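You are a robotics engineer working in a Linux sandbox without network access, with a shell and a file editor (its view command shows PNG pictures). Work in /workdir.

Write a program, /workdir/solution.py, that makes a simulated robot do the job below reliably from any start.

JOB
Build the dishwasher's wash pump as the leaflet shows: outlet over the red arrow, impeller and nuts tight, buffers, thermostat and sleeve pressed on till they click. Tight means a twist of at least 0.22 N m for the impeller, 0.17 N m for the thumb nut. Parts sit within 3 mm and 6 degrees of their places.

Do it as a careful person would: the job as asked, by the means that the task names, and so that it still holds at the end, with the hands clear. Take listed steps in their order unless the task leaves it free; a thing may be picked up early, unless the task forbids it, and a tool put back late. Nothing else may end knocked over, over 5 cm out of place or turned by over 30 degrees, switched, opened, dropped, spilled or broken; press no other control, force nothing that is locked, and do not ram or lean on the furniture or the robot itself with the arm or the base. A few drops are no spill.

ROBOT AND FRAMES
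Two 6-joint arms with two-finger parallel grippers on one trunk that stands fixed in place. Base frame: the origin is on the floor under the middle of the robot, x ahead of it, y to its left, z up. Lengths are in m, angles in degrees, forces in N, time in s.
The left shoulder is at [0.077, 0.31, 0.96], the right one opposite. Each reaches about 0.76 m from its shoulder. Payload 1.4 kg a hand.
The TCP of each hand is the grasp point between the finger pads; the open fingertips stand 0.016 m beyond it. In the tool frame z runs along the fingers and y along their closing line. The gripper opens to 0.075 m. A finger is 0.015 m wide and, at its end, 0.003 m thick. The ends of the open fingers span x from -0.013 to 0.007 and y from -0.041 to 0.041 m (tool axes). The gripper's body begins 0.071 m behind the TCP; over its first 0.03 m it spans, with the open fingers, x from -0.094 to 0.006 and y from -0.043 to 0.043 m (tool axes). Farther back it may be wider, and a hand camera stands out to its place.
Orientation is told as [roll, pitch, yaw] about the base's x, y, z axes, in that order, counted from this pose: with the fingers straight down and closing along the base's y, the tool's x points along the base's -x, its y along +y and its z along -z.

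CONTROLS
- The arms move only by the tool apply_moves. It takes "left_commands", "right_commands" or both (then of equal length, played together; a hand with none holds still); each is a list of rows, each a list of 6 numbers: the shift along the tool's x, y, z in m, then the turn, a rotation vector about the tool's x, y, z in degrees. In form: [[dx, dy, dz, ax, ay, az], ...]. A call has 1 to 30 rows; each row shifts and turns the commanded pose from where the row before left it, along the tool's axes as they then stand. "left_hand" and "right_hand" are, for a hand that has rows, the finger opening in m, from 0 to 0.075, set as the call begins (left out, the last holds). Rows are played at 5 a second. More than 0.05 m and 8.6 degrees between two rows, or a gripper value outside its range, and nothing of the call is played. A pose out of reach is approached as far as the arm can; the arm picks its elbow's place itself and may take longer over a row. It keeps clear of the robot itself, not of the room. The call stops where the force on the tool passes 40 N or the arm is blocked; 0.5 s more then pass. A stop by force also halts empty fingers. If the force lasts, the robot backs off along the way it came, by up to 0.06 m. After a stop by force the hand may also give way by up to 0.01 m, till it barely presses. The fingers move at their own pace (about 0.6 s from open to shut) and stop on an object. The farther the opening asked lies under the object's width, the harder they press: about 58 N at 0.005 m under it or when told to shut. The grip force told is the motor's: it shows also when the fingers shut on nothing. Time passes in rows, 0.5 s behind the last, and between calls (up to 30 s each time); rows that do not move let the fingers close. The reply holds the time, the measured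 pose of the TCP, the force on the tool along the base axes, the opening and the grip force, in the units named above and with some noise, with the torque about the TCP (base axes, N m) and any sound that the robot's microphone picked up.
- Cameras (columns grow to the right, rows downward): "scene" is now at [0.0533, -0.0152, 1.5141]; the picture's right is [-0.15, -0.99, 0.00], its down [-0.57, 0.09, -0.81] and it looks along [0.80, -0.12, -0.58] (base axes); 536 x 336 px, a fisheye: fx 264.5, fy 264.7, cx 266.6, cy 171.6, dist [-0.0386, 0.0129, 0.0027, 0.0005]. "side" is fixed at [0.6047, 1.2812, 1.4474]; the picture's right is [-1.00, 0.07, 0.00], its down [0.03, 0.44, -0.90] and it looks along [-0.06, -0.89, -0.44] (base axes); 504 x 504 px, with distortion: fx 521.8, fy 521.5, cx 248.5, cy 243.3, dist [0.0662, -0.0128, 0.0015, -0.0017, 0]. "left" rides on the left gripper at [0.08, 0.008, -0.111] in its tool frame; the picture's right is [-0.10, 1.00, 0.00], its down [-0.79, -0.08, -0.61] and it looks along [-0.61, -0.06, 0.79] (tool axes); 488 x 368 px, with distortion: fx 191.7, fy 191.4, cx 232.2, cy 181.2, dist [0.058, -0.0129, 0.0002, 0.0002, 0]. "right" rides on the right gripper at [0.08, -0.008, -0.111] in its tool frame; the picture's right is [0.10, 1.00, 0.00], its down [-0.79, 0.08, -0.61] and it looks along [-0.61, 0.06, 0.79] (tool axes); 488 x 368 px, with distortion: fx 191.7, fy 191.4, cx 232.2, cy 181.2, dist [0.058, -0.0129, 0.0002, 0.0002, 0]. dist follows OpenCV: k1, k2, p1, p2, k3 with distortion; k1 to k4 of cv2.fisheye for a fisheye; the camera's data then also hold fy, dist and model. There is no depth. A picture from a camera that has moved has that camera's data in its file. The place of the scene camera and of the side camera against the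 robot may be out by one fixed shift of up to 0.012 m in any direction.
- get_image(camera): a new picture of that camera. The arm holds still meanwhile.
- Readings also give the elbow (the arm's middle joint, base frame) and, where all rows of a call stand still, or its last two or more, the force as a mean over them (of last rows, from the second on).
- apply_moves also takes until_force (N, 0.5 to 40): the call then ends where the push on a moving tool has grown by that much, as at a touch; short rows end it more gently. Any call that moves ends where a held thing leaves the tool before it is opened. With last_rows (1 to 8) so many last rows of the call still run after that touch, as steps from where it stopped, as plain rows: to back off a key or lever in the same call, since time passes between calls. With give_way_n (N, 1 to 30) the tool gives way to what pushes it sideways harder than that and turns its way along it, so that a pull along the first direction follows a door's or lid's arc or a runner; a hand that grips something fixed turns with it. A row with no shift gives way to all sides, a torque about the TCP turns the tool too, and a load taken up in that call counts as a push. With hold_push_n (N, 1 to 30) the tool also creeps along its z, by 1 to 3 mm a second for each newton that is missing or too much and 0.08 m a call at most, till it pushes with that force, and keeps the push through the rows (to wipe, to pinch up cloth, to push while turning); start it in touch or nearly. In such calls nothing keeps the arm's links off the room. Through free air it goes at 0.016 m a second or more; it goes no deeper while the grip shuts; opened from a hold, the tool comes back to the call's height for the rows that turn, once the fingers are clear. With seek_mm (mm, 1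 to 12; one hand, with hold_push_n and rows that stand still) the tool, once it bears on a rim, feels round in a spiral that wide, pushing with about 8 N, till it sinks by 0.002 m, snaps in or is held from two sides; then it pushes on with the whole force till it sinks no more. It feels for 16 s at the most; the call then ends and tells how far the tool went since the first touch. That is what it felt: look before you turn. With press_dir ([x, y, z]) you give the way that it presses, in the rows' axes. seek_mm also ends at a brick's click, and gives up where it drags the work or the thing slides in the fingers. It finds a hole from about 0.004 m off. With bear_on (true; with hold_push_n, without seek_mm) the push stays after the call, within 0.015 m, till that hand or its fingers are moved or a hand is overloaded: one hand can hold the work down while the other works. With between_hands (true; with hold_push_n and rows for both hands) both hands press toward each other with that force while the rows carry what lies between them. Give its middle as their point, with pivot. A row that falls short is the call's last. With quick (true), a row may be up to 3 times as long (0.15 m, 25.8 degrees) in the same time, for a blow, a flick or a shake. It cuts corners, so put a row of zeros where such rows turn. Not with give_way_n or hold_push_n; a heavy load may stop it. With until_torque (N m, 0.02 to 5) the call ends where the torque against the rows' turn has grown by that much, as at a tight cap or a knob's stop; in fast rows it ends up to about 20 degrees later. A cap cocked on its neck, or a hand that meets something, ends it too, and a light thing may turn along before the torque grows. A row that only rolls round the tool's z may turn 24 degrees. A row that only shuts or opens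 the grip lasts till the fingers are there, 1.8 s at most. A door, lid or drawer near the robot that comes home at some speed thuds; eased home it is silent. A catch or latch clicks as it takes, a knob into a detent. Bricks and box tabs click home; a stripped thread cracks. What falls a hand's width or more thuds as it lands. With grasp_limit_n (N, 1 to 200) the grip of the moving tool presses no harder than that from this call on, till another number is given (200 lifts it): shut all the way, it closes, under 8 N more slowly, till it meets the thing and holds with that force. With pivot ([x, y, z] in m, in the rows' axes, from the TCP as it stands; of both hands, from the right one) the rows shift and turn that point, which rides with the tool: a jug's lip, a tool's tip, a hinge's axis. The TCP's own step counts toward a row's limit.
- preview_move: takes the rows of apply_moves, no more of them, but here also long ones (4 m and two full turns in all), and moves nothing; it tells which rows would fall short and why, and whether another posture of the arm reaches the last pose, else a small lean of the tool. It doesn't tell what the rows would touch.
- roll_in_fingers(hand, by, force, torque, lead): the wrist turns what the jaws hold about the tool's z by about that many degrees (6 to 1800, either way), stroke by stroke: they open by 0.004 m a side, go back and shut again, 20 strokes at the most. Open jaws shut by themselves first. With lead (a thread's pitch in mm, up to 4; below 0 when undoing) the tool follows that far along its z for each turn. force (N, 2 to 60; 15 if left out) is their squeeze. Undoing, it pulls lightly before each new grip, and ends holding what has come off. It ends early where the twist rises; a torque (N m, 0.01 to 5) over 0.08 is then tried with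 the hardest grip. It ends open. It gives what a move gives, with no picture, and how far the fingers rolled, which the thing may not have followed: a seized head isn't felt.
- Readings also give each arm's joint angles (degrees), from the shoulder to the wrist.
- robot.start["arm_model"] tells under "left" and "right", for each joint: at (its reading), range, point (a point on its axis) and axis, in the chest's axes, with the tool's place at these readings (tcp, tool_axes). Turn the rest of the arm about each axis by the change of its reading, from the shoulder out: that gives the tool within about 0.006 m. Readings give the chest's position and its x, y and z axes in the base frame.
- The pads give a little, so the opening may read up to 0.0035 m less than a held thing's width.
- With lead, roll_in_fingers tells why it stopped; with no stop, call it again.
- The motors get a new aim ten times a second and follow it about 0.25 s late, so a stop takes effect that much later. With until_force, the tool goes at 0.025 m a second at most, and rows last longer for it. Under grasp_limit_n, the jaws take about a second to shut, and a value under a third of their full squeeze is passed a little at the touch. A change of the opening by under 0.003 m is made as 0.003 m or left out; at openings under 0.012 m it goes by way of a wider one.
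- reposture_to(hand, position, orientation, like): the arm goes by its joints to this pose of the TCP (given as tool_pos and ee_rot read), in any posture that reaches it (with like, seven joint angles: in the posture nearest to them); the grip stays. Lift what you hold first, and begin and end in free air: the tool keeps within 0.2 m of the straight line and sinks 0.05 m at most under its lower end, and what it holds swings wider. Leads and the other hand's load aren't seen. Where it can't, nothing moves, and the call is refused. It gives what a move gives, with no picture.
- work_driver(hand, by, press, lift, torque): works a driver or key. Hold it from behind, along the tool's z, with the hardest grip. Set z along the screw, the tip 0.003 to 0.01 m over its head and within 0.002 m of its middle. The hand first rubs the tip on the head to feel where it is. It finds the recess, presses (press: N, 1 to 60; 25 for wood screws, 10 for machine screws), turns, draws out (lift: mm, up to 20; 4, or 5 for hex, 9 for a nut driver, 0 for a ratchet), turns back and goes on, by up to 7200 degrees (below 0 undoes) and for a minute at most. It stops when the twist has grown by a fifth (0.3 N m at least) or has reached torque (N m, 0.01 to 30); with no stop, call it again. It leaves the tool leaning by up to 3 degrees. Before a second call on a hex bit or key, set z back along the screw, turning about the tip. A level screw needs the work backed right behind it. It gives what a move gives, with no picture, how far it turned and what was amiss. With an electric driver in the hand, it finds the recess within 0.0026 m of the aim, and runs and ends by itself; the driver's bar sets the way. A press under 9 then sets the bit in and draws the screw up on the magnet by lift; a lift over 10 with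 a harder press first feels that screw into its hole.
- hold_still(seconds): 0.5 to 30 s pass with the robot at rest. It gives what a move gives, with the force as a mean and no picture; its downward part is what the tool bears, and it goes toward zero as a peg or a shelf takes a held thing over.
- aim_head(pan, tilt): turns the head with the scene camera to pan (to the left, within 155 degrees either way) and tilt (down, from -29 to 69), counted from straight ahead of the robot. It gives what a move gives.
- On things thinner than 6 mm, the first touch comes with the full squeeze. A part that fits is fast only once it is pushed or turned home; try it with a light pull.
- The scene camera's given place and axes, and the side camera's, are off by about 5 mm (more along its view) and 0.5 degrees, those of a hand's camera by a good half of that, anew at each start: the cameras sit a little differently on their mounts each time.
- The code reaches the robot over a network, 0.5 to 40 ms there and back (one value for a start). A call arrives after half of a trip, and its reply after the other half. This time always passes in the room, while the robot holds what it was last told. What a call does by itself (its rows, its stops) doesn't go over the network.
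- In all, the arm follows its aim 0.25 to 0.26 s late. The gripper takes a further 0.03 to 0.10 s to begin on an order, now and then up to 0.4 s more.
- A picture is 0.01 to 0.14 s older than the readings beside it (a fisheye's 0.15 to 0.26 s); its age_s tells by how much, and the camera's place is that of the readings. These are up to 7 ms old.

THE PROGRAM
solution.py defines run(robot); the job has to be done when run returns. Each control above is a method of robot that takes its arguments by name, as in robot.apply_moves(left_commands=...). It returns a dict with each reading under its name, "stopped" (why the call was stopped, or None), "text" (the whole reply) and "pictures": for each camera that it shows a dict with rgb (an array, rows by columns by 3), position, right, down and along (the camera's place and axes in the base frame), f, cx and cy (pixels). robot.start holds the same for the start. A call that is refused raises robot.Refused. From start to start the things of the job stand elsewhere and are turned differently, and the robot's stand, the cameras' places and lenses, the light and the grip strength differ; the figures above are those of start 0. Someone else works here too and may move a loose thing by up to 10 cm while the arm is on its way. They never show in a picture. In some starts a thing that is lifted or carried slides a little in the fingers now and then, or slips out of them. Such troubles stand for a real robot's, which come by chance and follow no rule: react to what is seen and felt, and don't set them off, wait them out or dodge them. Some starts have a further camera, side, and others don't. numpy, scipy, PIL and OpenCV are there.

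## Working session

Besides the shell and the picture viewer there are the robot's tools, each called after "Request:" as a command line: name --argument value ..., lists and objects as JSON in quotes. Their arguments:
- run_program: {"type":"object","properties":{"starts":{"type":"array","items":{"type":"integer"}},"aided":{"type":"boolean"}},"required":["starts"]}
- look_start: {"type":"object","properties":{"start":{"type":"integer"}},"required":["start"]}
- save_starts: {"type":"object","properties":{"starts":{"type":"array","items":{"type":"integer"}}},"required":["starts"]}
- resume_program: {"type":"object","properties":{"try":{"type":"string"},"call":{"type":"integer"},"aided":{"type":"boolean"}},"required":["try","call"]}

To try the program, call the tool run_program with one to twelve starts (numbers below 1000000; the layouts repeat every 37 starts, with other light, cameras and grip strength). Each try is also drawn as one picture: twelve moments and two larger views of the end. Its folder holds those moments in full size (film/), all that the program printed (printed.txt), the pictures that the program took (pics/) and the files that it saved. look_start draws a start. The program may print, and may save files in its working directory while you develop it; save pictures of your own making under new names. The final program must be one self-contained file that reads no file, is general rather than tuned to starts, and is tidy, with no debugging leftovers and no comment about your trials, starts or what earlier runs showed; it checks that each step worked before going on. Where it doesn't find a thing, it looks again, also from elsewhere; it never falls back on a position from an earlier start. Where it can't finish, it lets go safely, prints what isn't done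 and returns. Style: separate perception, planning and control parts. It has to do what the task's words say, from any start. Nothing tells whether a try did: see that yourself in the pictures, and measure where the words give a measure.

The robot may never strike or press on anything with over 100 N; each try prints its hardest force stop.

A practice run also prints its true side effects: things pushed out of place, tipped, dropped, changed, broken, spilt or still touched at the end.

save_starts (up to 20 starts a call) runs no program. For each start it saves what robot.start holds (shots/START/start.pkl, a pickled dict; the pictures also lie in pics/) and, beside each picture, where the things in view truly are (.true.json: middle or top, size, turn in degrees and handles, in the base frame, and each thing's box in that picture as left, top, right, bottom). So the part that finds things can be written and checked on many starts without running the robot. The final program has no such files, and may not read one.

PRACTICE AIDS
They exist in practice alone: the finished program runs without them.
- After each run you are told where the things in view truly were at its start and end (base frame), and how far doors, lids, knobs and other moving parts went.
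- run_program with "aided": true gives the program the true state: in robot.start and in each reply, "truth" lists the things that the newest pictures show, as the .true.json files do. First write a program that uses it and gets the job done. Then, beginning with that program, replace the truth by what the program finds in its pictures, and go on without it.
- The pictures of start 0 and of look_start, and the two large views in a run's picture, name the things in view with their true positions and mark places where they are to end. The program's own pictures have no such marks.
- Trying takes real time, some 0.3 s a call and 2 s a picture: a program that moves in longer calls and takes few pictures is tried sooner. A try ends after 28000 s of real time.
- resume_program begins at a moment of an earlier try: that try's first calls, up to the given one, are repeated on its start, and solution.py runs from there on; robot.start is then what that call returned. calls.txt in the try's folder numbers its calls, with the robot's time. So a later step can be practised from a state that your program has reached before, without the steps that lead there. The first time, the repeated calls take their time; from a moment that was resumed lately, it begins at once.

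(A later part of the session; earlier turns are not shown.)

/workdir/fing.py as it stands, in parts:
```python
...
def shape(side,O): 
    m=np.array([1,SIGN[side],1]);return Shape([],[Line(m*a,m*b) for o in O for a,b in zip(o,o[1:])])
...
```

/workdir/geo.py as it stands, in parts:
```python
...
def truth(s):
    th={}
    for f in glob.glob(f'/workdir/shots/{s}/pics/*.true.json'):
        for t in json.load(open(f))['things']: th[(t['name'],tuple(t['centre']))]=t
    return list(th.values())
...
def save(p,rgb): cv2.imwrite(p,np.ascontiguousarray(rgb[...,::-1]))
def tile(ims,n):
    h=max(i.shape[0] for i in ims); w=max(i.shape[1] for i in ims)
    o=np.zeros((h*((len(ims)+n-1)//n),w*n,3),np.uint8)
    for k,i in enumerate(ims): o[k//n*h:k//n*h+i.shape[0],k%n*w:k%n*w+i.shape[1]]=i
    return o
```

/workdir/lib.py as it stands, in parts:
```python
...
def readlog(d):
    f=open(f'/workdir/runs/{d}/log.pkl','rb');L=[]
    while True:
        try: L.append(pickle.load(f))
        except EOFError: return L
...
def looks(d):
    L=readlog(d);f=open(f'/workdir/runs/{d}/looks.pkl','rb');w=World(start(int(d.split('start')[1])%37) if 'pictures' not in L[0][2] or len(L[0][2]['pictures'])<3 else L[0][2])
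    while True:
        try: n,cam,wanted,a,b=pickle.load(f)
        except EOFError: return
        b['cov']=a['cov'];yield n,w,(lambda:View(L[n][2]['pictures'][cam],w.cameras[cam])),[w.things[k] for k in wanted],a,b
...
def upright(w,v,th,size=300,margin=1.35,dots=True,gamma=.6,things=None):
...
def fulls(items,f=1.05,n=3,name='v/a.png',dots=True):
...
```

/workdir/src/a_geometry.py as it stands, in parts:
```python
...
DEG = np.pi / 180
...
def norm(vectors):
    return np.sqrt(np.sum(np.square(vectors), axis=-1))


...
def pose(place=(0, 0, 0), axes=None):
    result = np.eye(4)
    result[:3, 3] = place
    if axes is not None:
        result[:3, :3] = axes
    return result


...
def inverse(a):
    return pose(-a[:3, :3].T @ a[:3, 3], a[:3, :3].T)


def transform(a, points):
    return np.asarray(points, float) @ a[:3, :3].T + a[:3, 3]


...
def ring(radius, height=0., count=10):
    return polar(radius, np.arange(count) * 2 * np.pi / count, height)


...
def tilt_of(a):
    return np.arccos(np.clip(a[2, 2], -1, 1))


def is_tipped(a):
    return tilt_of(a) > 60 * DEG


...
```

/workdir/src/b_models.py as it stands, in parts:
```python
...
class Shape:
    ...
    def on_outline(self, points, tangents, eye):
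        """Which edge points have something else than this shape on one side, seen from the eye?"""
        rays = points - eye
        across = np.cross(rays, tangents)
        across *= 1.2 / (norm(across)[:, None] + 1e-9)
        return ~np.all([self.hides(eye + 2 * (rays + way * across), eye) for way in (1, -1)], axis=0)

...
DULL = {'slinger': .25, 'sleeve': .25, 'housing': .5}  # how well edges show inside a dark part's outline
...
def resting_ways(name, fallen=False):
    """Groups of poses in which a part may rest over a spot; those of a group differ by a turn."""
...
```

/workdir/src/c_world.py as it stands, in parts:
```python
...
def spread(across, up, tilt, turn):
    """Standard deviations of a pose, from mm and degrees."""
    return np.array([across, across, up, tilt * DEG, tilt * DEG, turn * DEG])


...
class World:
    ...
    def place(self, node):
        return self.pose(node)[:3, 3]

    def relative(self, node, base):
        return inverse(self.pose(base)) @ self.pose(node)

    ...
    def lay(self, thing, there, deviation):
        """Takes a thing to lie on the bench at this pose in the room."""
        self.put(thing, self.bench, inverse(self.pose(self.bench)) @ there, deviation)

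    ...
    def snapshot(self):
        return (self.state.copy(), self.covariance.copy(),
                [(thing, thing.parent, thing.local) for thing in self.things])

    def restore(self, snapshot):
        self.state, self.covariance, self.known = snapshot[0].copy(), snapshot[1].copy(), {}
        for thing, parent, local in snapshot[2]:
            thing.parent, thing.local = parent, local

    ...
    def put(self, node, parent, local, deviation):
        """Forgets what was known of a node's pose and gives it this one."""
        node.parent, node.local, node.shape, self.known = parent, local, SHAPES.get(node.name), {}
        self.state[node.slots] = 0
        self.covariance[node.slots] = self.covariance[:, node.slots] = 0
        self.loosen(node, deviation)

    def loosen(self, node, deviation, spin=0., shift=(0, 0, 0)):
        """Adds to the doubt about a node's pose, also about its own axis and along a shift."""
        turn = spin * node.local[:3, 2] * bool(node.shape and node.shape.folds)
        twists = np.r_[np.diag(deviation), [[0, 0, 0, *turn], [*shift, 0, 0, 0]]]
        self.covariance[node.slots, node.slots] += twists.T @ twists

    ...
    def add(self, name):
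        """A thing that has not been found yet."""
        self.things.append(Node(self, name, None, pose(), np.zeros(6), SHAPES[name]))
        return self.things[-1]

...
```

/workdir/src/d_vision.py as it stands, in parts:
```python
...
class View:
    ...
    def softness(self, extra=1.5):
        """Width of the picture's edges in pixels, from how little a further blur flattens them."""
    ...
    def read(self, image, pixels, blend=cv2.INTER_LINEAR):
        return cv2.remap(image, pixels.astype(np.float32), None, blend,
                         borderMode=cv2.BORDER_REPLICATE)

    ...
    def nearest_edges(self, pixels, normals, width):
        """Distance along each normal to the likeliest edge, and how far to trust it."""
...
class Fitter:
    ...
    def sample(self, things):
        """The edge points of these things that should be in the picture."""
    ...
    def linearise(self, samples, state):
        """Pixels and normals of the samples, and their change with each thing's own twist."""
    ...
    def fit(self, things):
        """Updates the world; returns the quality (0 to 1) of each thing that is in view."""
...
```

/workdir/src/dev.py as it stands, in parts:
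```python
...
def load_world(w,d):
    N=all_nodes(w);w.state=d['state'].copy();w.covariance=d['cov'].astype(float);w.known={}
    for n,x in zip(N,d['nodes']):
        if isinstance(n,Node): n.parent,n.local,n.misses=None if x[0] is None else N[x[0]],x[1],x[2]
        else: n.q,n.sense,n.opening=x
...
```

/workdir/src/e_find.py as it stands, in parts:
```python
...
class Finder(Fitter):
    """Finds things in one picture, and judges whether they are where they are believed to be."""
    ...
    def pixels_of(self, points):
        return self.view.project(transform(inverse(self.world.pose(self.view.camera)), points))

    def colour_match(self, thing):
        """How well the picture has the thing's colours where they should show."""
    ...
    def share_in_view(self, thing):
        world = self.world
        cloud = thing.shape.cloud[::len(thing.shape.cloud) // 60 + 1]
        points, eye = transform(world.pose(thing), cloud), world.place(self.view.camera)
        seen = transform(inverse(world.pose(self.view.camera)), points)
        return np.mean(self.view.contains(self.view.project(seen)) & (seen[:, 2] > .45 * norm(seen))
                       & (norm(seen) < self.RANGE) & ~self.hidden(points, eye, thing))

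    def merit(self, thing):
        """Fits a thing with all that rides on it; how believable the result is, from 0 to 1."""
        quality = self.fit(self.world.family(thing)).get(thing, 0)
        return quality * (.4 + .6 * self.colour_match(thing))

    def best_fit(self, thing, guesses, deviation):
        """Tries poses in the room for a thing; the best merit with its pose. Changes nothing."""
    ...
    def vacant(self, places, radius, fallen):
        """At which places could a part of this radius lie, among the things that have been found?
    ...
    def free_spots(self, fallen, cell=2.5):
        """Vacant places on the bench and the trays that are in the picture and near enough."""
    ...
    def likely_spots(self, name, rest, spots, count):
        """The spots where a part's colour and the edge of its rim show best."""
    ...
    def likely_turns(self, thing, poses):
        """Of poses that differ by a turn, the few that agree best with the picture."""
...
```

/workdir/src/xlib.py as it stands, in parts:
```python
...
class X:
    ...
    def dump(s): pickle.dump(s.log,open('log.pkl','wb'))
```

```bash
cd /workdir; export OMP_NUM_THREADS=1 OPENBLAS_NUM_THREADS=1; head -40 runs/016_start20/notes.txt | cut -c1-170
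cat > t5.py <<'E'
exec(open('/workdir/lib.py').read())
d='016_start20'
T=[np.array(p) for p in ((517,-419,740.),(389,-314,744.))]
ims=[]
for n,w,v,wanted,a,b in looks(d):
    if n>40: break
    load_world(w,b);V=v()
    if V.camera.name!='right': continue
    bs=[t for t in w.parts if t.name=='buffer']
    for p,th in zip(T,bs):
        F=Finder(w,V);th.parent=None
        m,there=F.best_fit(th,[pose(p)],spread(6,.3,.3,0))
        if there is None: continue
        w.lay(th,there,spread(1,.3,.3,0));q=F.fit([th]).get(th,0);c=F.colour_match(th)
        px=F.pixels_of(transform(w.pose(th),ring(5,19.5)))
        print(n,p,round(m,2),round(q,2),round(c,2),V.read(V.rgb,px[None]).mean(axis=(0,1)),there[:3,3])
        if len(ims)<24: ims+= [upright(w,V,th,160,1.6,o) for o in (False,True)]
        th.parent=None
save('v/a.png',tile(ims,8))
E
python t5.py
```

```text
   6    6.1 motor 0.65
   8   11.6 look left {}
   9   11.6 look right {}
   9   11.6 turns housing [ 0.26 -0.03 -0.1 ] [ 0.05 -0.02 -0.03]
   9   11.6 turns thermostat [0.45 0.35] [ 0.02 -0.02]
   9   11.6 survey missing ['buffer', 'capacitor', 'clamp ring', 'buffer', 'nut']
  11   21.2 look left {}
  12   21.2 look right {}
  12   21.2 survey missing ['buffer', 'buffer', 'nut']
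  14   25.0 look left {}
  15   25.0 look right {}
  15   25.0 survey missing ['buffer', 'buffer', 'nut']
  17   28.1 look left {}
  18   28.1 refit nut 0.36 0.45 [-0.03  0.54  0.01  0.01 -0.05  3.7 ]
  18   28.1 look right {}
  18   28.1 survey missing ['buffer', 'buffer']
  20   31.5 look left {}
  21   31.5 look right {}
  21   31.5 survey missing ['buffer', 'buffer']
  23   35.5 look left {}
  23   35.5 survey missing ['buffer', 'buffer']
  26   43.4 look right {}
  26   43.4 survey missing ['buffer', 'buffer']
  28   47.3 look left {}
  29   47.3 look right {}
  29   47.3 survey missing ['buffer', 'buffer']
  31   50.4 look left {}
  31   50.4 survey missing ['buffer', 'buffer']
  33   53.1 look right {}
  33   53.1 survey missing ['buffer', 'buffer']
  33   53.1 STEP buffer [[90, 0], [180, 0]] 100.51 19.12
  33   53.1 Traceback (most recent call last):
  File "solution.py", line 3003, in run
    thing=min(job.loose(name),key=lambda t:norm(w.place(t)[:2]));job.fitted=[t for t in w.parts if t.name==name and t is not thing]
ValueError: min() iterable argument is empty

  33   53.1 END 100.51 19.12
9 [ 517. -419.  740.] 0.47 0.48 0.99 [101.51 101.29 102.09] [ 514.09 -416.19  740.  ]
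15 [ 517. -419.  740.] 0.49 0.49 0.99 [73.38 71.76 71.24] [ 527.95 -419.73  740.02]
21 [ 517. -419.  740.] 0.41 0.41 0.99 [103.81 103.12 104.16] [ 529.16 -420.48  740.03]
29 [ 517. -419.  740.] 0.44 0.43 0.99 [109.42 108.53 108.82] [ 529.23 -417.11  740.02]
```

View /workdir/v/a.png

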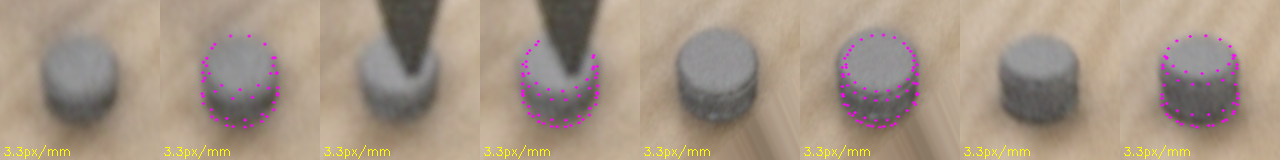

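```bash
cd /workdir; export OMP_NUM_THREADS=1 OPENBLAS_NUM_THREADS=1; python - <<'E'
exec(open('/workdir/lib.py').read())
for t in truth(20): print(t['name'],np.round(t['centre'],3),t.get('tilt'))
fulls([('016_start20',[8,9,15,18,21,29])],name='v/b.png')
E
```

```text
wash motor [0.57 0.06 0.8 ] 0
slinger ring [0.45 0.45 0.75] 0
seal plate [0.65 0.41 0.75] 0
seal seat [0.41 0.52 0.75] 0
spring seal [0.45 0.35 0.75] 0
housing gasket [0.66 0.29 0.75] 0
heater tube [0.52 0.43 0.76] 0
guide ring [0.54 0.33 0.75] 0
pump housing [ 0.65 -0.18  0.78] 0
clamp ring [ 0.59 -0.3   0.75] 0
motor capacitor [ 0.52 -0.13  0.77] 0
impeller [0.46 0.28 0.75] 0
thumb nut [ 0.45 -0.15  0.75] 0
thumb nut [ 0.45 -0.21  0.75] 0
thumb nut [ 0.39 -0.24  0.75] 0
thermostat [ 0.5  -0.2   0.75] 90
```

View /workdir/v/b.png

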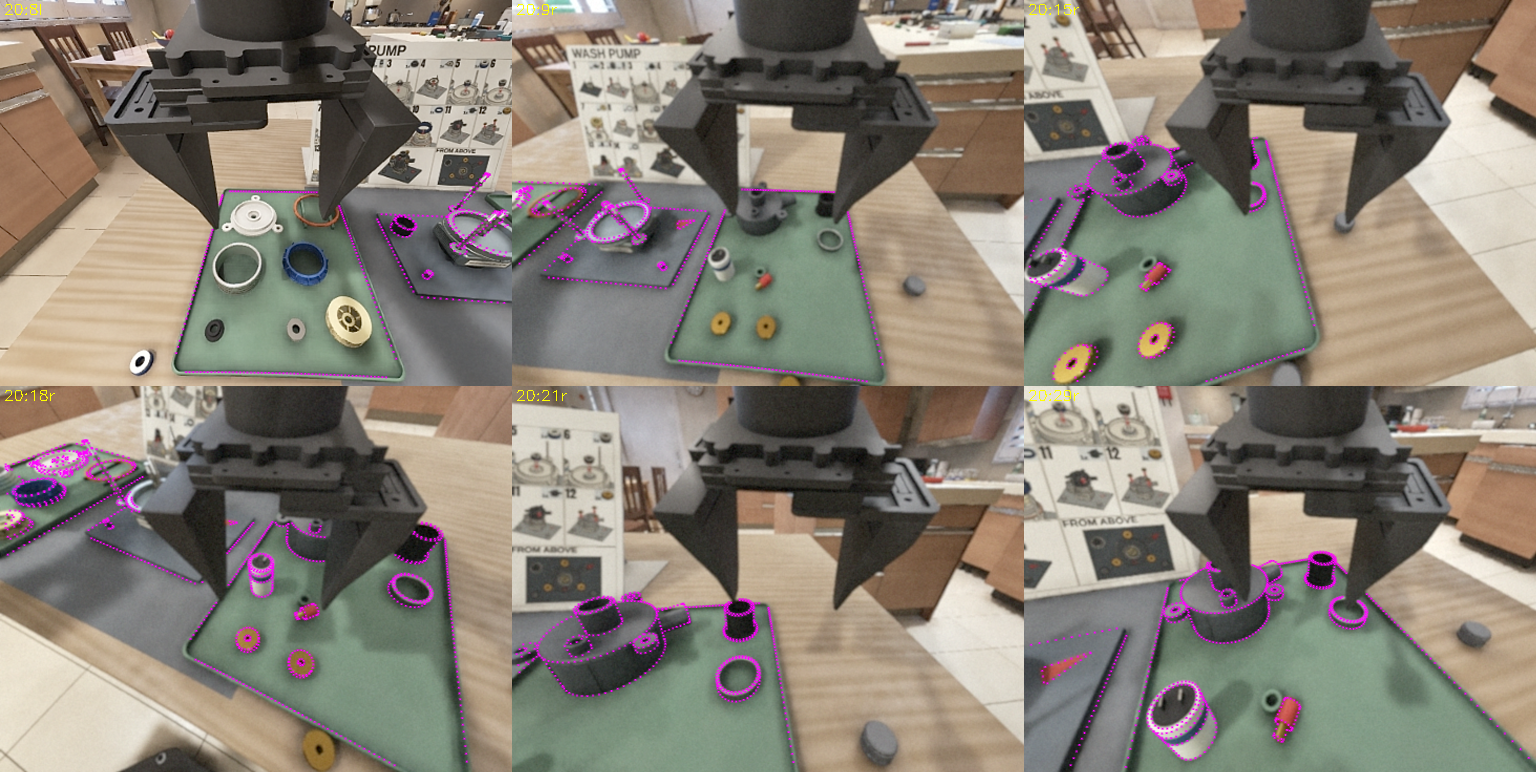

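```bash
cd /workdir; export OMP_NUM_THREADS=1 OPENBLAS_NUM_THREADS=1
cat > t5.py <<'E'
exec(open('/workdir/lib.py').read())
d='016_start20'
for n,w,v,wanted,a,b in looks(d):
    if n not in (9,15,21,29): continue
    load_world(w,b);V=v();F=Finder(w,V)
    th=[t for t in w.parts if t.name=='buffer'][0]
    spots=F.free_spots(False);print(n,'soft',V.softness(),'bench',w.place(w.bench),len(spots),'nearest spot',norm(spots-(525,-418,740)).min())
    for s in F.likely_spots('buffer',pose(),spots,12):
        print('   ',s,round(F.best_fit(th,[pose(s)],spread(3,.3,.3,0))[0],2))
    m,there=F.best_fit(th,[pose((522,-418,740))],spread(6,.3,.3,0));w.lay(th,there,spread(1,.3,.3,0));F.fit([th])
    S=F.sample([th]);px,nr,*_=F.linearise(S,w.state)[0];o,wt=V.nearest_edges(px,nr,1.)
    P=S[0].points;keys=np.round(np.c_[norm(P[:,:2]),P[:,2]*(abs(S[0].tangents[:,2])<.5)],1)
    for k in np.unique(keys,axis=0):
        m=(keys==k).all(1);print('      ',k,m.sum(),wt[m].mean().round(2),o[m].mean().round(2))
    th.parent=None
E
python t5.py
```

```text
9 soft 1.2035471 bench [579.01  70.98 740.  ] 23557 nearest spot 0.9634014465538815
    [ 647.28 -218.27  744.  ] 0.41
    [ 529.57 -422.11  740.  ] 0.45
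    [ 667.08 -200.55  744.  ] 0.28
    [ 523.94 -144.66  744.  ] 0.29
    [ 648.82 -133.25  744.  ] 0.28
    [ 641.46 -145.83  744.  ] 0.26
    [ 531.33 -134.57  744.  ] 0.27
    [ 521.96 -412.2   740.  ] 0.46
    [ 676.29 -130.44  744.  ] 0.29
    [ 546.21 -124.41  744.  ] 0.26
    [ 699.89 -227.68  744.  ] 0.36
    [553.21 -79.32 740.  ] 0.22
       [10.  0.] 2 0.17 -0.19
       [10.  19.4] 11 0.42 0.63
       [11.   0.2] 4 0.84 0.0
       [11.2  0. ] 2 0.27 -0.19
       [11.2 16.3] 9 0.3 0.17
       [11.7  0. ] 2 0.96 -0.02
       [11.7  1.2] 6 0.76 -0.25
       [11.7  5.3] 8 0.44 0.48
15 soft 1.2863349 bench [580.46  74.83 740.  ] 22370 nearest spot 0.8134444853140712
    [ 652.6  -207.14  744.  ] 0.24
    [ 403.42 -316.53  740.  ] 0.27
    [739.19 -86.48 740.  ] 0.15
    [ 536.9  -115.51  744.  ] 0
    [ 700.12 -209.28  744.  ] 0
    [739.09 -73.98 740.  ] 0.14
    [629.21 -89.81 740.  ] 0.23
    [ 679.97 -189.43  744.  ] 0
    [739.   -61.48 740.  ] 0.2
    [ 529.18 -415.58  740.  ] 0.49
    [721.56 -69.11 740.  ] 0.22
    [656.71 -89.6  740.  ] 0.18
       [10.  0.] 2 0.84 -0.16
       [10.  19.4] 11 0.55 0.55
       [11.   0.2] 5 0.65 -0.2
       [11.2  0. ] 2 0.23 0.84
       [11.2 16.3] 12 0.17 -0.21
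       [11.7  0. ] 2 0.94 0.04
       [11.7  1.2] 10 0.65 -0.24
       [11.7  5.3] 10 0.48 0.65
21 soft 1.2519205 bench [580.56  75.58 740.  ] 13446 nearest spot 1.3045734506126225
    [ 528.91 -419.78  740.  ] 0.38
    [739.06 -70.85 740.  ] 0.2
    [626.73 -96.61 744.  ] 0.13
    [ 705.02 -213.58  744.  ] 0
    [738.77 -28.35 740.  ] 0.22
    [738.85 -40.85 740.  ] 0.21
    [738.94 -53.35 740.  ] 0.24
    [ 714.31 -108.52  744.  ] 0
    [721.19 -15.97 740.  ] 0.18
    [ 682.32 -183.74  744.  ] 0
    [738.69 -15.85 740.  ] 0.29
    [659.13 -81.39 740.  ] 0.1
       [10.  0.] 2 0.46 -0.71
       [10.  19.4] 18 0.39 0.43
       [11.   0.2] 5 0.33 -0.17
       [11.2  0. ] 2 0.52 0.54
       [11.2 16.3] 16 0.51 -0.07
       [11.7  0. ] 2 0.49 0.55
       [11.7  1.2] 9 0.44 -0.32
       [11.7  5.3] 12 0.4 -0.19
29 soft 1.2624257 bench [580.7   76.96 740.  ] 19006 nearest spot 0.6399765436818234
    [ 529.57 -415.95  740.  ] 0.42
    [ 654.63 -104.96  744.  ] 0.21
    [ 655.56 -222.46  744.  ] 0.19
    [721.01  38.06 740.  ] 0.19
    [729.53 -91.87 744.  ] 0.19
    [719.02 -26.95 740.  ] 0.16
    [ 703.07 -224.59  744.  ] 0
    [ 734.73 -116.83  740.  ] 0.27
    [721.33  -1.94 740.  ] 0.17
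    [736.95 -81.82 740.  ] 0.14
    [719.26 -56.95 740.  ] 0.18
    [736.01  38.18 740.  ] 0.18
       [10.  0.] 2 0.58 -0.01
       [10.  19.4] 13 0.43 0.69
       [11.   0.2] 6 0.69 0.1
       [11.2  0. ] 2 0.11 -0.25
       [11.2 16.3] 10 0.08 -0.68
       [11.7  0. ] 2 0.45 -0.19
       [11.7  1.2] 8 0.72 0.13
       [11.7  5.3] 10 0.34 0.59
```

```bash
cd /workdir; export OMP_NUM_THREADS=1 OPENBLAS_NUM_THREADS=1; grep -h END runs/015_*/notes.txt
cat > b1.py <<'E'
# benchmark: true vs false merits on survey pictures, several quality measures on the same fits
exec(open('/workdir/lib.py').read())
def measures(F,th):
    w,V=F.world,F.view;S=F.sample([th])
    if not S: return None
    px,nr,*_=F.linearise(S,w.state)[0];S=S[0];o,wt=V.nearest_edges(px,nr,1.);raw=wt*(1+(o/.8)**2)**2
    d=px[None]-px[:,None];across=np.einsum('ijk,ik->ij',d,nr);along=np.sqrt(np.maximum(norm(d)**2-across**2,0))
    soft=V.softness();out={}
    eye=transform(inverse(w.pose(th)),w.place(V.camera));ol=th.shape.on_outline(S.points,S.tangents,eye)
    c=(.4+.6*F.colour_match(th))*min(1,F.share_in_view(th)+.35)
    near=(abs(nr@nr.T)>.9)&(along<2)&(abs(across)<2.2*soft);a=across*near
    r=o-np.clip(o,a.min(1),a.max(1));w2=raw/(1+(r/.8)**2)**2;cnt=np.maximum(near.sum(1),1)
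    dull=np.where(ol,1,DULL.get(th.name,.4))
    return dict(v0=np.average(wt,weights=S.plainness)*c,v1=np.average(w2,weights=S.plainness)*c,v2=np.average(w2,weights=S.plainness/cnt)*c,v3=np.average(w2,weights=dull)*c,v4=np.average(wt,weights=dull)*c,
      v5=(w2[ol].mean() if ol.sum()>3 else w2.mean())*c,dist=norm(w.relative(th,V.camera)[:3,3]),soft=soft)
R=[]
for d in sys.argv[2:]:
    Ls=[]
    for n,w,v,wanted,a,b in looks(d):
        if wanted or n>35: last=a;break
        Ls.append((n,v(),b))
    else: last=b
    load_world(w,last);final={t:t.local for t in w.parts if t.parent is w.bench}
    for n,V,b in Ls[:6]:
        load_world(w,b);F=Finder(w,V)
        for t,l in final.items():
            if t.parent is None: w.put(t,w.bench,l,spread(2,.3,.3,2))
        for t in final:
            if F.share_in_view(t)>.7:
                k=w.snapshot();w.loosen(t,spread(2,.3,.3,2));F.merit(t);m=measures(F,t);w.restore(k)
                if m: R.append((d,n,t.name,True,m))
        spots=F.free_spots(False)
        for t in {t.name:t for t in final if t.shape.radius<25}.values():
            dummy=[x for x in w.parts if x.name==t.name][0];k=w.snapshot()
            ghost=w.add(t.name);k=w.snapshot()
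            for poses in resting_ways(t.name):
                for s in F.likely_spots(t.name,poses[0],spots,3):
                    g=F.likely_turns(ghost,[pose(s)@r for r in poses]);m,there=F.best_fit(ghost,g,spread(3,.3,.3,8*(len(poses)>1)))
                    if there is not None and F.vacant(transform(there,[ghost.shape.middle]),ghost.shape.radius,False)[0]:
                        w.lay(ghost,there,np.zeros(6));m=measures(F,ghost);w.restore(k)
                        if m: R.append((d,n,t.name,False,m,there[:3,3]))
            w.things.pop();w.state=w.state[:-6];w.covariance=w.covariance[:-6,:-6];w.known={}
pickle.dump(R,open(sys.argv[1],'wb'))
E
time (python b1.py tmp/b1a.pkl 016_start{20,11,2,0,3,4} & python b1.py tmp/b1b.pkl 016_start{35,12,7,9,15,29}; wait)
cat > b2.py <<'E'
import pickle,numpy as np
R=pickle.load(open('tmp/b1a.pkl','rb'))+pickle.load(open('tmp/b1b.pkl','rb'))
for name in sorted({r[2] for r in R}):
    T=[r[4] for r in R if r[2]==name and r[3]];F=[r[4] for r in R if r[2]==name and not r[3]]
    print(f'{name:12s} {len(T):3d} {len(F):3d}',' | '.join('%s %.2f %.2f/%.2f %.2f'%(v,*np.percentile([t[v] for t in T],[10,50]),*(np.percentile([f[v] for f in F],[90,100]) if F else (0,0))) for v in ('v0','v1','v2','v3','v5')))
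for r in sorted([r for r in R if not r[3]],key=lambda r:-r[4]['v3'])[:10]: print(r[:3],{k:round(float(x),2) for k,x in r[4].items()},r[5].round())
E
python b2.py
```

```text
1639 1902.7 END 7393.24 153.08
1137 1315.0 END 4505.94 134.94
1348 1900.5 END 3681.22 549.56
1224 1480.2 END 4308.14 148.09
1662 1900.2 END 5708.01 167.70
buffer        27 105 v0 0.45 0.54/0.28 0.39 | v1 0.59 0.72/0.41 0.74 | v2 0.55 0.69/0.42 0.72 | v3 0.62 0.71/0.38 0.74 | v5 0.64 0.73/0.36 0.74
capacitor     24 119 v0 0.49 0.56/0.22 0.26 | v1 0.52 0.59/0.31 0.42 | v2 0.50 0.57/0.27 0.37 | v3 0.57 0.62/0.30 0.39 | v5 0.59 0.69/0.29 0.42
clamp ring    19 117 v0 0.53 0.74/0.25 0.30 | v1 0.68 0.78/0.36 0.42 | v2 0.64 0.77/0.32 0.39 | v3 0.67 0.77/0.35 0.41 | v5 0.66 0.78/0.35 0.40
gasket        21   0 v0 0.69 0.80/0.00 0.00 | v1 0.69 0.80/0.00 0.00 | v2 0.69 0.80/0.00 0.00 | v3 0.69 0.80/0.00 0.00 | v5 0.69 0.80/0.00 0.00
guide ring    20   0 v0 0.48 0.63/0.00 0.00 | v1 0.60 0.73/0.00 0.00 | v2 0.60 0.74/0.00 0.00 | v3 0.60 0.72/0.00 0.00 | v5 0.59 0.72/0.00 0.00
heater tube   20   0 v0 0.61 0.76/0.00 0.00 | v1 0.66 0.78/0.00 0.00 | v2 0.63 0.79/0.00 0.00 | v3 0.66 0.76/0.00 0.00 | v5 0.66 0.75/0.00 0.00
housing       30   0 v0 0.43 0.54/0.00 0.00 | v1 0.47 0.58/0.00 0.00 | v2 0.47 0.59/0.00 0.00 | v3 0.47 0.58/0.00 0.00 | v5 0.47 0.58/0.00 0.00
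impeller      12   0 v0 0.66 0.72/0.00 0.00 | v1 0.85 0.90/0.00 0.00 | v2 0.80 0.89/0.00 0.00 | v3 0.89 0.92/0.00 0.00 | v5 0.91 0.93/0.00 0.00
nut           50  19 v0 0.39 0.64/0.27 0.30 | v1 0.42 0.75/0.31 0.32 | v2 0.41 0.73/0.28 0.30 | v3 0.40 0.75/0.34 0.37 | v5 0.40 0.75/0.39 0.43
seal plate    23   0 v0 0.54 0.66/0.00 0.00 | v1 0.71 0.80/0.00 0.00 | v2 0.70 0.79/0.00 0.00 | v3 0.74 0.84/0.00 0.00 | v5 0.78 0.90/0.00 0.00
seal seat     20  82 v0 0.53 0.68/0.38 0.43 | v1 0.69 0.83/0.63 0.75 | v2 0.67 0.77/0.58 0.74 | v3 0.70 0.83/0.61 0.76 | v5 0.70 0.82/0.60 0.79
sleeve        18 107 v0 0.53 0.60/0.26 0.32 | v1 0.63 0.74/0.36 0.53 | v2 0.59 0.73/0.35 0.54 | v3 0.63 0.74/0.36 0.53 | v5 0.66 0.77/0.36 0.54
slinger       20  70 v0 0.42 0.74/0.32 0.38 | v1 0.59 0.86/0.44 0.52 | v2 0.58 0.83/0.42 0.51 | v3 0.59 0.86/0.44 0.52 | v5 0.59 0.87/0.46 0.54
spring seal   14 118 v0 0.64 0.75/0.36 0.48 | v1 0.74 0.86/0.46 0.58 | v2 0.72 0.82/0.41 0.53 | v3 0.74 0.86/0.45 0.56 | v5 0.74 0.86/0.44 0.57
thermostat    16  58 v0 0.32 0.63/0.32 0.50 | v1 0.33 0.66/0.34 0.52 | v2 0.34 0.65/0.34 0.50 | v3 0.33 0.66/0.33 0.54 | v5 0.33 0.65/0.33 0.55
('016_start11', 8, 'seal seat') {'v0': 0.41, 'v1': 0.75, 'v2': 0.69, 'v3': 0.76, 'v4': 0.44, 'v5': 0.79, 'dist': 434.03, 'soft': 1.21} [649. 330. 744.]
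('016_start11', 15, 'buffer') {'v0': 0.38, 'v1': 0.74, 'v2': 0.72, 'v3': 0.74, 'v4': 0.4, 'v5': 0.74, 'dist': 232.52, 'soft': 1.24} [ 398. -418.  744.]
('016_start35', 8, 'seal seat') {'v0': 0.32, 'v1': 0.73, 'v2': 0.74, 'v3': 0.72, 'v4': 0.34, 'v5': 0.72, 'dist': 444.4, 'soft': 1.21} [631. 461. 744.]
('016_start2', 8, 'seal seat') {'v0': 0.34, 'v1': 0.71, 'v2': 0.68, 'v3': 0.72, 'v4': 0.35, 'v5': 0.72, 'dist': 431.64, 'soft': 1.19} [600. 321. 744.]
('016_start12', 8, 'seal seat') {'v0': 0.39, 'v1': 0.68, 'v2': 0.68, 'v3': 0.69, 'v4': 0.4, 'v5': 0.7, 'dist': 444.35, 'soft': 1.2} [639. 409. 744.]
('016_start20', 8, 'seal seat') {'v0': 0.43, 'v1': 0.64, 'v2': 0.53, 'v3': 0.65, 'v4': 0.44, 'v5': 0.67, 'dist': 458.15, 'soft': 0.76} [695. 415. 744.]
('016_start11', 8, 'seal seat') {'v0': 0.36, 'v1': 0.65, 'v2': 0.56, 'v3': 0.64, 'v4': 0.37, 'v5': 0.62, 'dist': 386.07, 'soft': 1.21} [565. 378. 744.]
('016_start3', 8, 'seal seat') {'v0': 0.35, 'v1': 0.63, 'v2': 0.59, 'v3': 0.62, 'v4': 0.31, 'v5': 0.61, 'dist': 448.2, 'soft': 0.9} [685. 411. 744.]
('016_start15', 8, 'seal seat') {'v0': 0.34, 'v1': 0.63, 'v2': 0.59, 'v3': 0.62, 'v4': 0.32, 'v5': 0.6, 'dist': 448.97, 'soft': 0.93} [696. 270. 744.]
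('016_start12', 8, 'seal seat') {'v0': 0.37, 'v1': 0.65, 'v2': 0.61, 'v3': 0.61, 'v4': 0.35, 'v5': 0.56, 'dist': 390.67, 'soft': 1.2} [559. 364. 744.]
real	1m7.929s
user	1m44.931s
sys	0m1.765s
```

```bash
cd /workdir; export OMP_NUM_THREADS=1 OPENBLAS_NUM_THREADS=1; grep -hE "rests|examined" runs/016_start{3,4,29,35,7,0}/notes.txt | cut -c1-200 | head -50
cat > t6.py <<'E'
exec(open('/workdir/lib.py').read())
ims=[]
for d,name,ns in (('016_start3','spring seal',(77,79,81)),('016_start4','spring seal',(157,159,161,163)),('016_start29','spring seal',range(46,59)),('016_start7','buffer',range(140,150)),('016_start29','buffer',range(120,150))):
    L=readlog(d);c=0;Ws=list((n,v(),a,b,w) for n,w,v,wanted,a,b in looks(d) if ns[0]-3<=n<=ns[-1]+8)
    for k,(n,V,a,b,w) in enumerate(Ws):
        if ns[0]-1<=n<=ns[-1]+1 and c<3 and k+1<len(Ws):
            load_world(w,Ws[k+1][2]);ts=[t for t in w.parts if t.name==name and t.parent is w.bench and is_tipped(t.local)]
            if not ts:
                load_world(w,Ws[k+1][3]);ts=[t for t in w.parts if t.name==name]
                ts=[t for t in ts if is_tipped(t.local)]
            if not ts: continue
            t=ts[0];l=t.local;load_world(w,b);w.put(t,w.bench,l,spread(3,.4,1,6));F=Finder(w,V);q=F.fit([t]).get(t,0)
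            if norm(w.relative(t,V.camera)[:3,3])>260: continue
            c+=1;print(d,n,name,round(q,2),round(F.colour_match(t),2),round(tilt_of(t.local)/DEG))
            ims+=[upright(w,V,t,190,1.4,o) for o in (False,True)];cv2.putText(ims[-1],f'{d[9:]}:{n}',(3,14),0,.5,(255,255,0))
save('v/a.png',tile(ims,8))
E
python t6.py
```

```text
  50   77.0 rests spring seal [(np.float64(0.63), 179, 139), (np.float64(0.31), 90, -23), (np.float64(0.31), 90, 157), (np.float64(0.23), 0, -131)]
  52   81.4 rests spring seal [(np.float64(1.22), 179, 144), (np.float64(0.6), 90, -19), (np.float64(0.5), 90, 157), (np.float64(0.45), 1, -92)]
  52   81.4 examined spring seal [[ -0.01   0.01  -1.  ]
  76  112.8 rests spring seal [(np.float64(0.33), 90, 89), (np.float64(0.31), 180, -2), (np.float64(0.27), 0, -92), (np.float64(0.21), 90, -85)]
  78  117.2 rests spring seal [(np.float64(0.62), 180, -64), (np.float64(0.61), 90, 89), (np.float64(0.47), 1, -106), (np.float64(0.46), 90, -90)]
  80  120.0 rests spring seal [(np.float64(0.96), 90, 87), (np.float64(0.86), 180, -64), (np.float64(0.74), 90, -89), (np.float64(0.69), 1, -117)]
  83  128.0 rests spring seal [(np.float64(1.36), 90, 78), (np.float64(1.2), 180, 53), (np.float64(1.01), 90, -89), (np.float64(0.94), 1, -116)]
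  83  128.0 examined spring seal None 
 112  171.6 rests nut [(np.float64(0.53), 1, 27), (np.float64(0.2), 180, 0), (np.float64(0.12), 90, 100), (np.float64(0.11), 90, -80)]
 114  177.3 rests nut [(np.float64(0.96), 1, 53), (np.float64(0.52), 180, 153), (np.float64(0.33), 90, -85), (np.float64(0.2), 90, 100)]
 114  177.3 examined nut [[   0.01    0.03    1.  ]
  72  106.8 rests sleeve [(np.float64(0.66), 180, -106), (np.float64(0.33), 96, 75), (np.float64(0.19), 0, 0), (np.float64(0.12), 96, -105)]
  74  111.4 rests sleeve [(np.float64(1.41), 180, -120), (np.float64(0.51), 96, 75), (np.float64(0.33), 0, 0), (np.float64(0.3), 96, -105)]
  74  111.4 examined sleeve [[  -0.     -0.     -1.  ]
  98  147.1 rests sleeve [(np.float64(0.69), 97, -61), (np.float64(0.29), 97, 119), (np.float64(0.19), 0, 0), (np.float64(0.18), 180, 0)]
 100  151.8 rests sleeve [(np.float64(1.3), 97, -62), (np.float64(0.45), 97, 119), (np.float64(0.34), 180, 0), (np.float64(0.33), 0, 0)]
 100  151.8 examined sleeve [[   0.47   -0.87   -0.12]
 133  194.4 rests sleeve [(np.float64(0.61), 0, 124), (np.float64(0.34), 180, -72), (np.float64(0.28), 96, -31), (np.float64(0.22), 96, 140)]
 135  198.9 rests sleeve [(np.float64(1.17), 0, 71), (np.float64(0.57), 180, -72), (np.float64(0.38), 96, 140), (np.float64(0.37), 96, -31)]
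 135  198.9 examined sleeve [[   0.      0.01    1.  ]
 162  241.2 rests spring seal [(np.float64(0.16), 90, -160), (np.float64(0.13), 180, 0), (np.float64(0.12), 0, 0), (np.float64(0.1), 90, 20)]
 164  246.8 rests spring seal [(np.float64(0.25), 180, 0), (np.float64(0.24), 90, -160), (np.float64(0.21), 0, 0), (np.float64(0.19), 90, 20)]
 166  250.0 rests spring seal [(np.float64(0.38), 180, 0), (np.float64(0.36), 90, -160), (np.float64(0.32), 0, 0), (np.float64(0.28), 90, 20)]
 169  259.8 rests spring seal [(np.float64(0.38), 180, 0), (np.float64(0.36), 90, -160), (np.float64(0.32), 0, 0), (np.float64(0.28), 90, 20)]
 169  259.8 examined spring seal None 
  56   96.2 rests spring seal [(np.float64(0.32), 0, 84), (np.float64(0.32), 180, -84), (np.float64(0.32), 90, -75), (np.float64(0.29), 90, 107)]
  58  101.8 rests spring seal [(np.float64(0.66), 0, -105), (np.float64(0.47), 90, -75), (np.float64(0.45), 90, 107), (np.float64(0.41), 180, -84)]
  58  101.8 examined spring seal None 
  86  141.9 rests buffer [(np.float64(0.46), 88, -106), (np.float64(0.41), 1, 84), (np.float64(0.4), 90, 73), (np.float64(0.34), 179, -85)]
  88  146.3 rests buffer [(np.float64(0.94), 88, -108), (np.float64(0.78), 89, 76), (np.float64(0.68), 0, 71), (np.float64(0.64), 179, -100)]
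  88  146.3 examined buffer [[  -0.31   -0.95    0.05]
 108  176.4 rests buffer [(np.float64(0.5), 1, 126), (np.float64(0.42), 179, 11), (np.float64(0.35), 90, -54), (np.float64(0.33), 90, 124)]
 110  180.9 rests buffer [(np.float64(0.91), 1, 159), (np.float64(0.87), 179, 58), (np.float64(0.64), 90, -54), (np.float64(0.51), 90, 124)]
 112  183.7 rests buffer [(np.float64(1.4), 1, 163), (np.float64(1.35), 180, 44), (np.float64(0.85), 90, -54), (np.float64(0.74), 90, 124)]
 116  195.0 rests buffer [(np.float64(1.82), 1, 148), (np.float64(1.62), 179, 72), (np.float64(1.05), 90, -53), (np.float64(1.0), 90, 120)]
 116  195.0 examined buffer [[  -0.01    0.01    1.  ]
  60   87.4 rests spring seal [(np.float64(0.59), 179, 90), (np.float64(0.34), 90, -59), (np.float64(0.33), 90, 120), (np.float64(0.24), 0, -57)]
  62   92.6 rests spring seal [(np.float64(1.07), 179, 115), (np.float64(0.7), 90, -53), (np.float64(0.65), 90, 121), (np.float64(0.45), 1, -64)]
  62   92.6 examined spring seal [[ -0.01   0.01  -1.  ]
  86  129.1 rests spring seal [(np.float64(0.39), 90, -140), (np.float64(0.36), 90, 38), (np.float64(0.28), 180, 0), (np.float64(0.25), 0, -133)]
  88  133.5 rests spring seal [(np.float64(0.77), 90, 47), (np.float64(0.74), 90, -137), (np.float64(0.51), 180, 0), (np.float64(0.47), 0, -138)]
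  90  136.3 rests spring seal [(np.float64(1.13), 90, 49), (np.float64(1.07), 90, -140), (np.float64(0.72), 180, 0), (np.float64(0.64), 0, -138)]
  93  146.7 rests spring seal [(np.float64(1.52), 91, 50), (np.float64(1.43), 90, -131), (np.float64(1.09), 180, 179), (np.float64(0.86), 1, -96)]
  93  146.7 examined spring seal [[  0.64   0.77  -0.01]
 117  182.7 rests spring seal [(np.float64(0.51), 1, 84), (np.float64(0.27), 180, -7), (np.float64(0.25), 90, -60), (np.float64(0.19), 90, 120)]
 119  188.0 rests spring seal [(np.float64(1.0), 1, 122), (np.float64(0.59), 90, -54), (np.float64(0.47), 90, 122), (np.float64(0.47), 180, -7)]
 119  188.0 examined spring seal [[ -0.02   0.02   1.  ]
 146  227.3 rests capacitor [(np.float64(0.45), 90, -75), (np.float64(0.2), 90, 105), (np.float64(0.11), 0, 0)]
 148  232.7 rests capacitor [(np.float64(0.82), 90, -76), (np.float64(0.42), 90, 104), (np.float64(0.18), 0, 0)]
 148  232.7 examined capacitor [[   0.19   -0.98    0.03]
016_start3 76 spring seal 0.5 0.66 88
016_start3 78 spring seal 0.38 0.68 180
016_start3 80 spring seal 0.46 0.73 90
016_start4 156 spring seal 0.16 0.57 98
016_start4 162 spring seal 0.17 0.9 90
016_start4 164 spring seal 0.13 0.95 180
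016_start29 46 spring seal 0.52 0.67 90
016_start29 48 spring seal 0.35 0.68 91
016_start7 140 buffer 0.51 0.87 157
016_start7 142 buffer 0.56 0.65 158
016_start7 144 buffer 0.57 0.89 157
```

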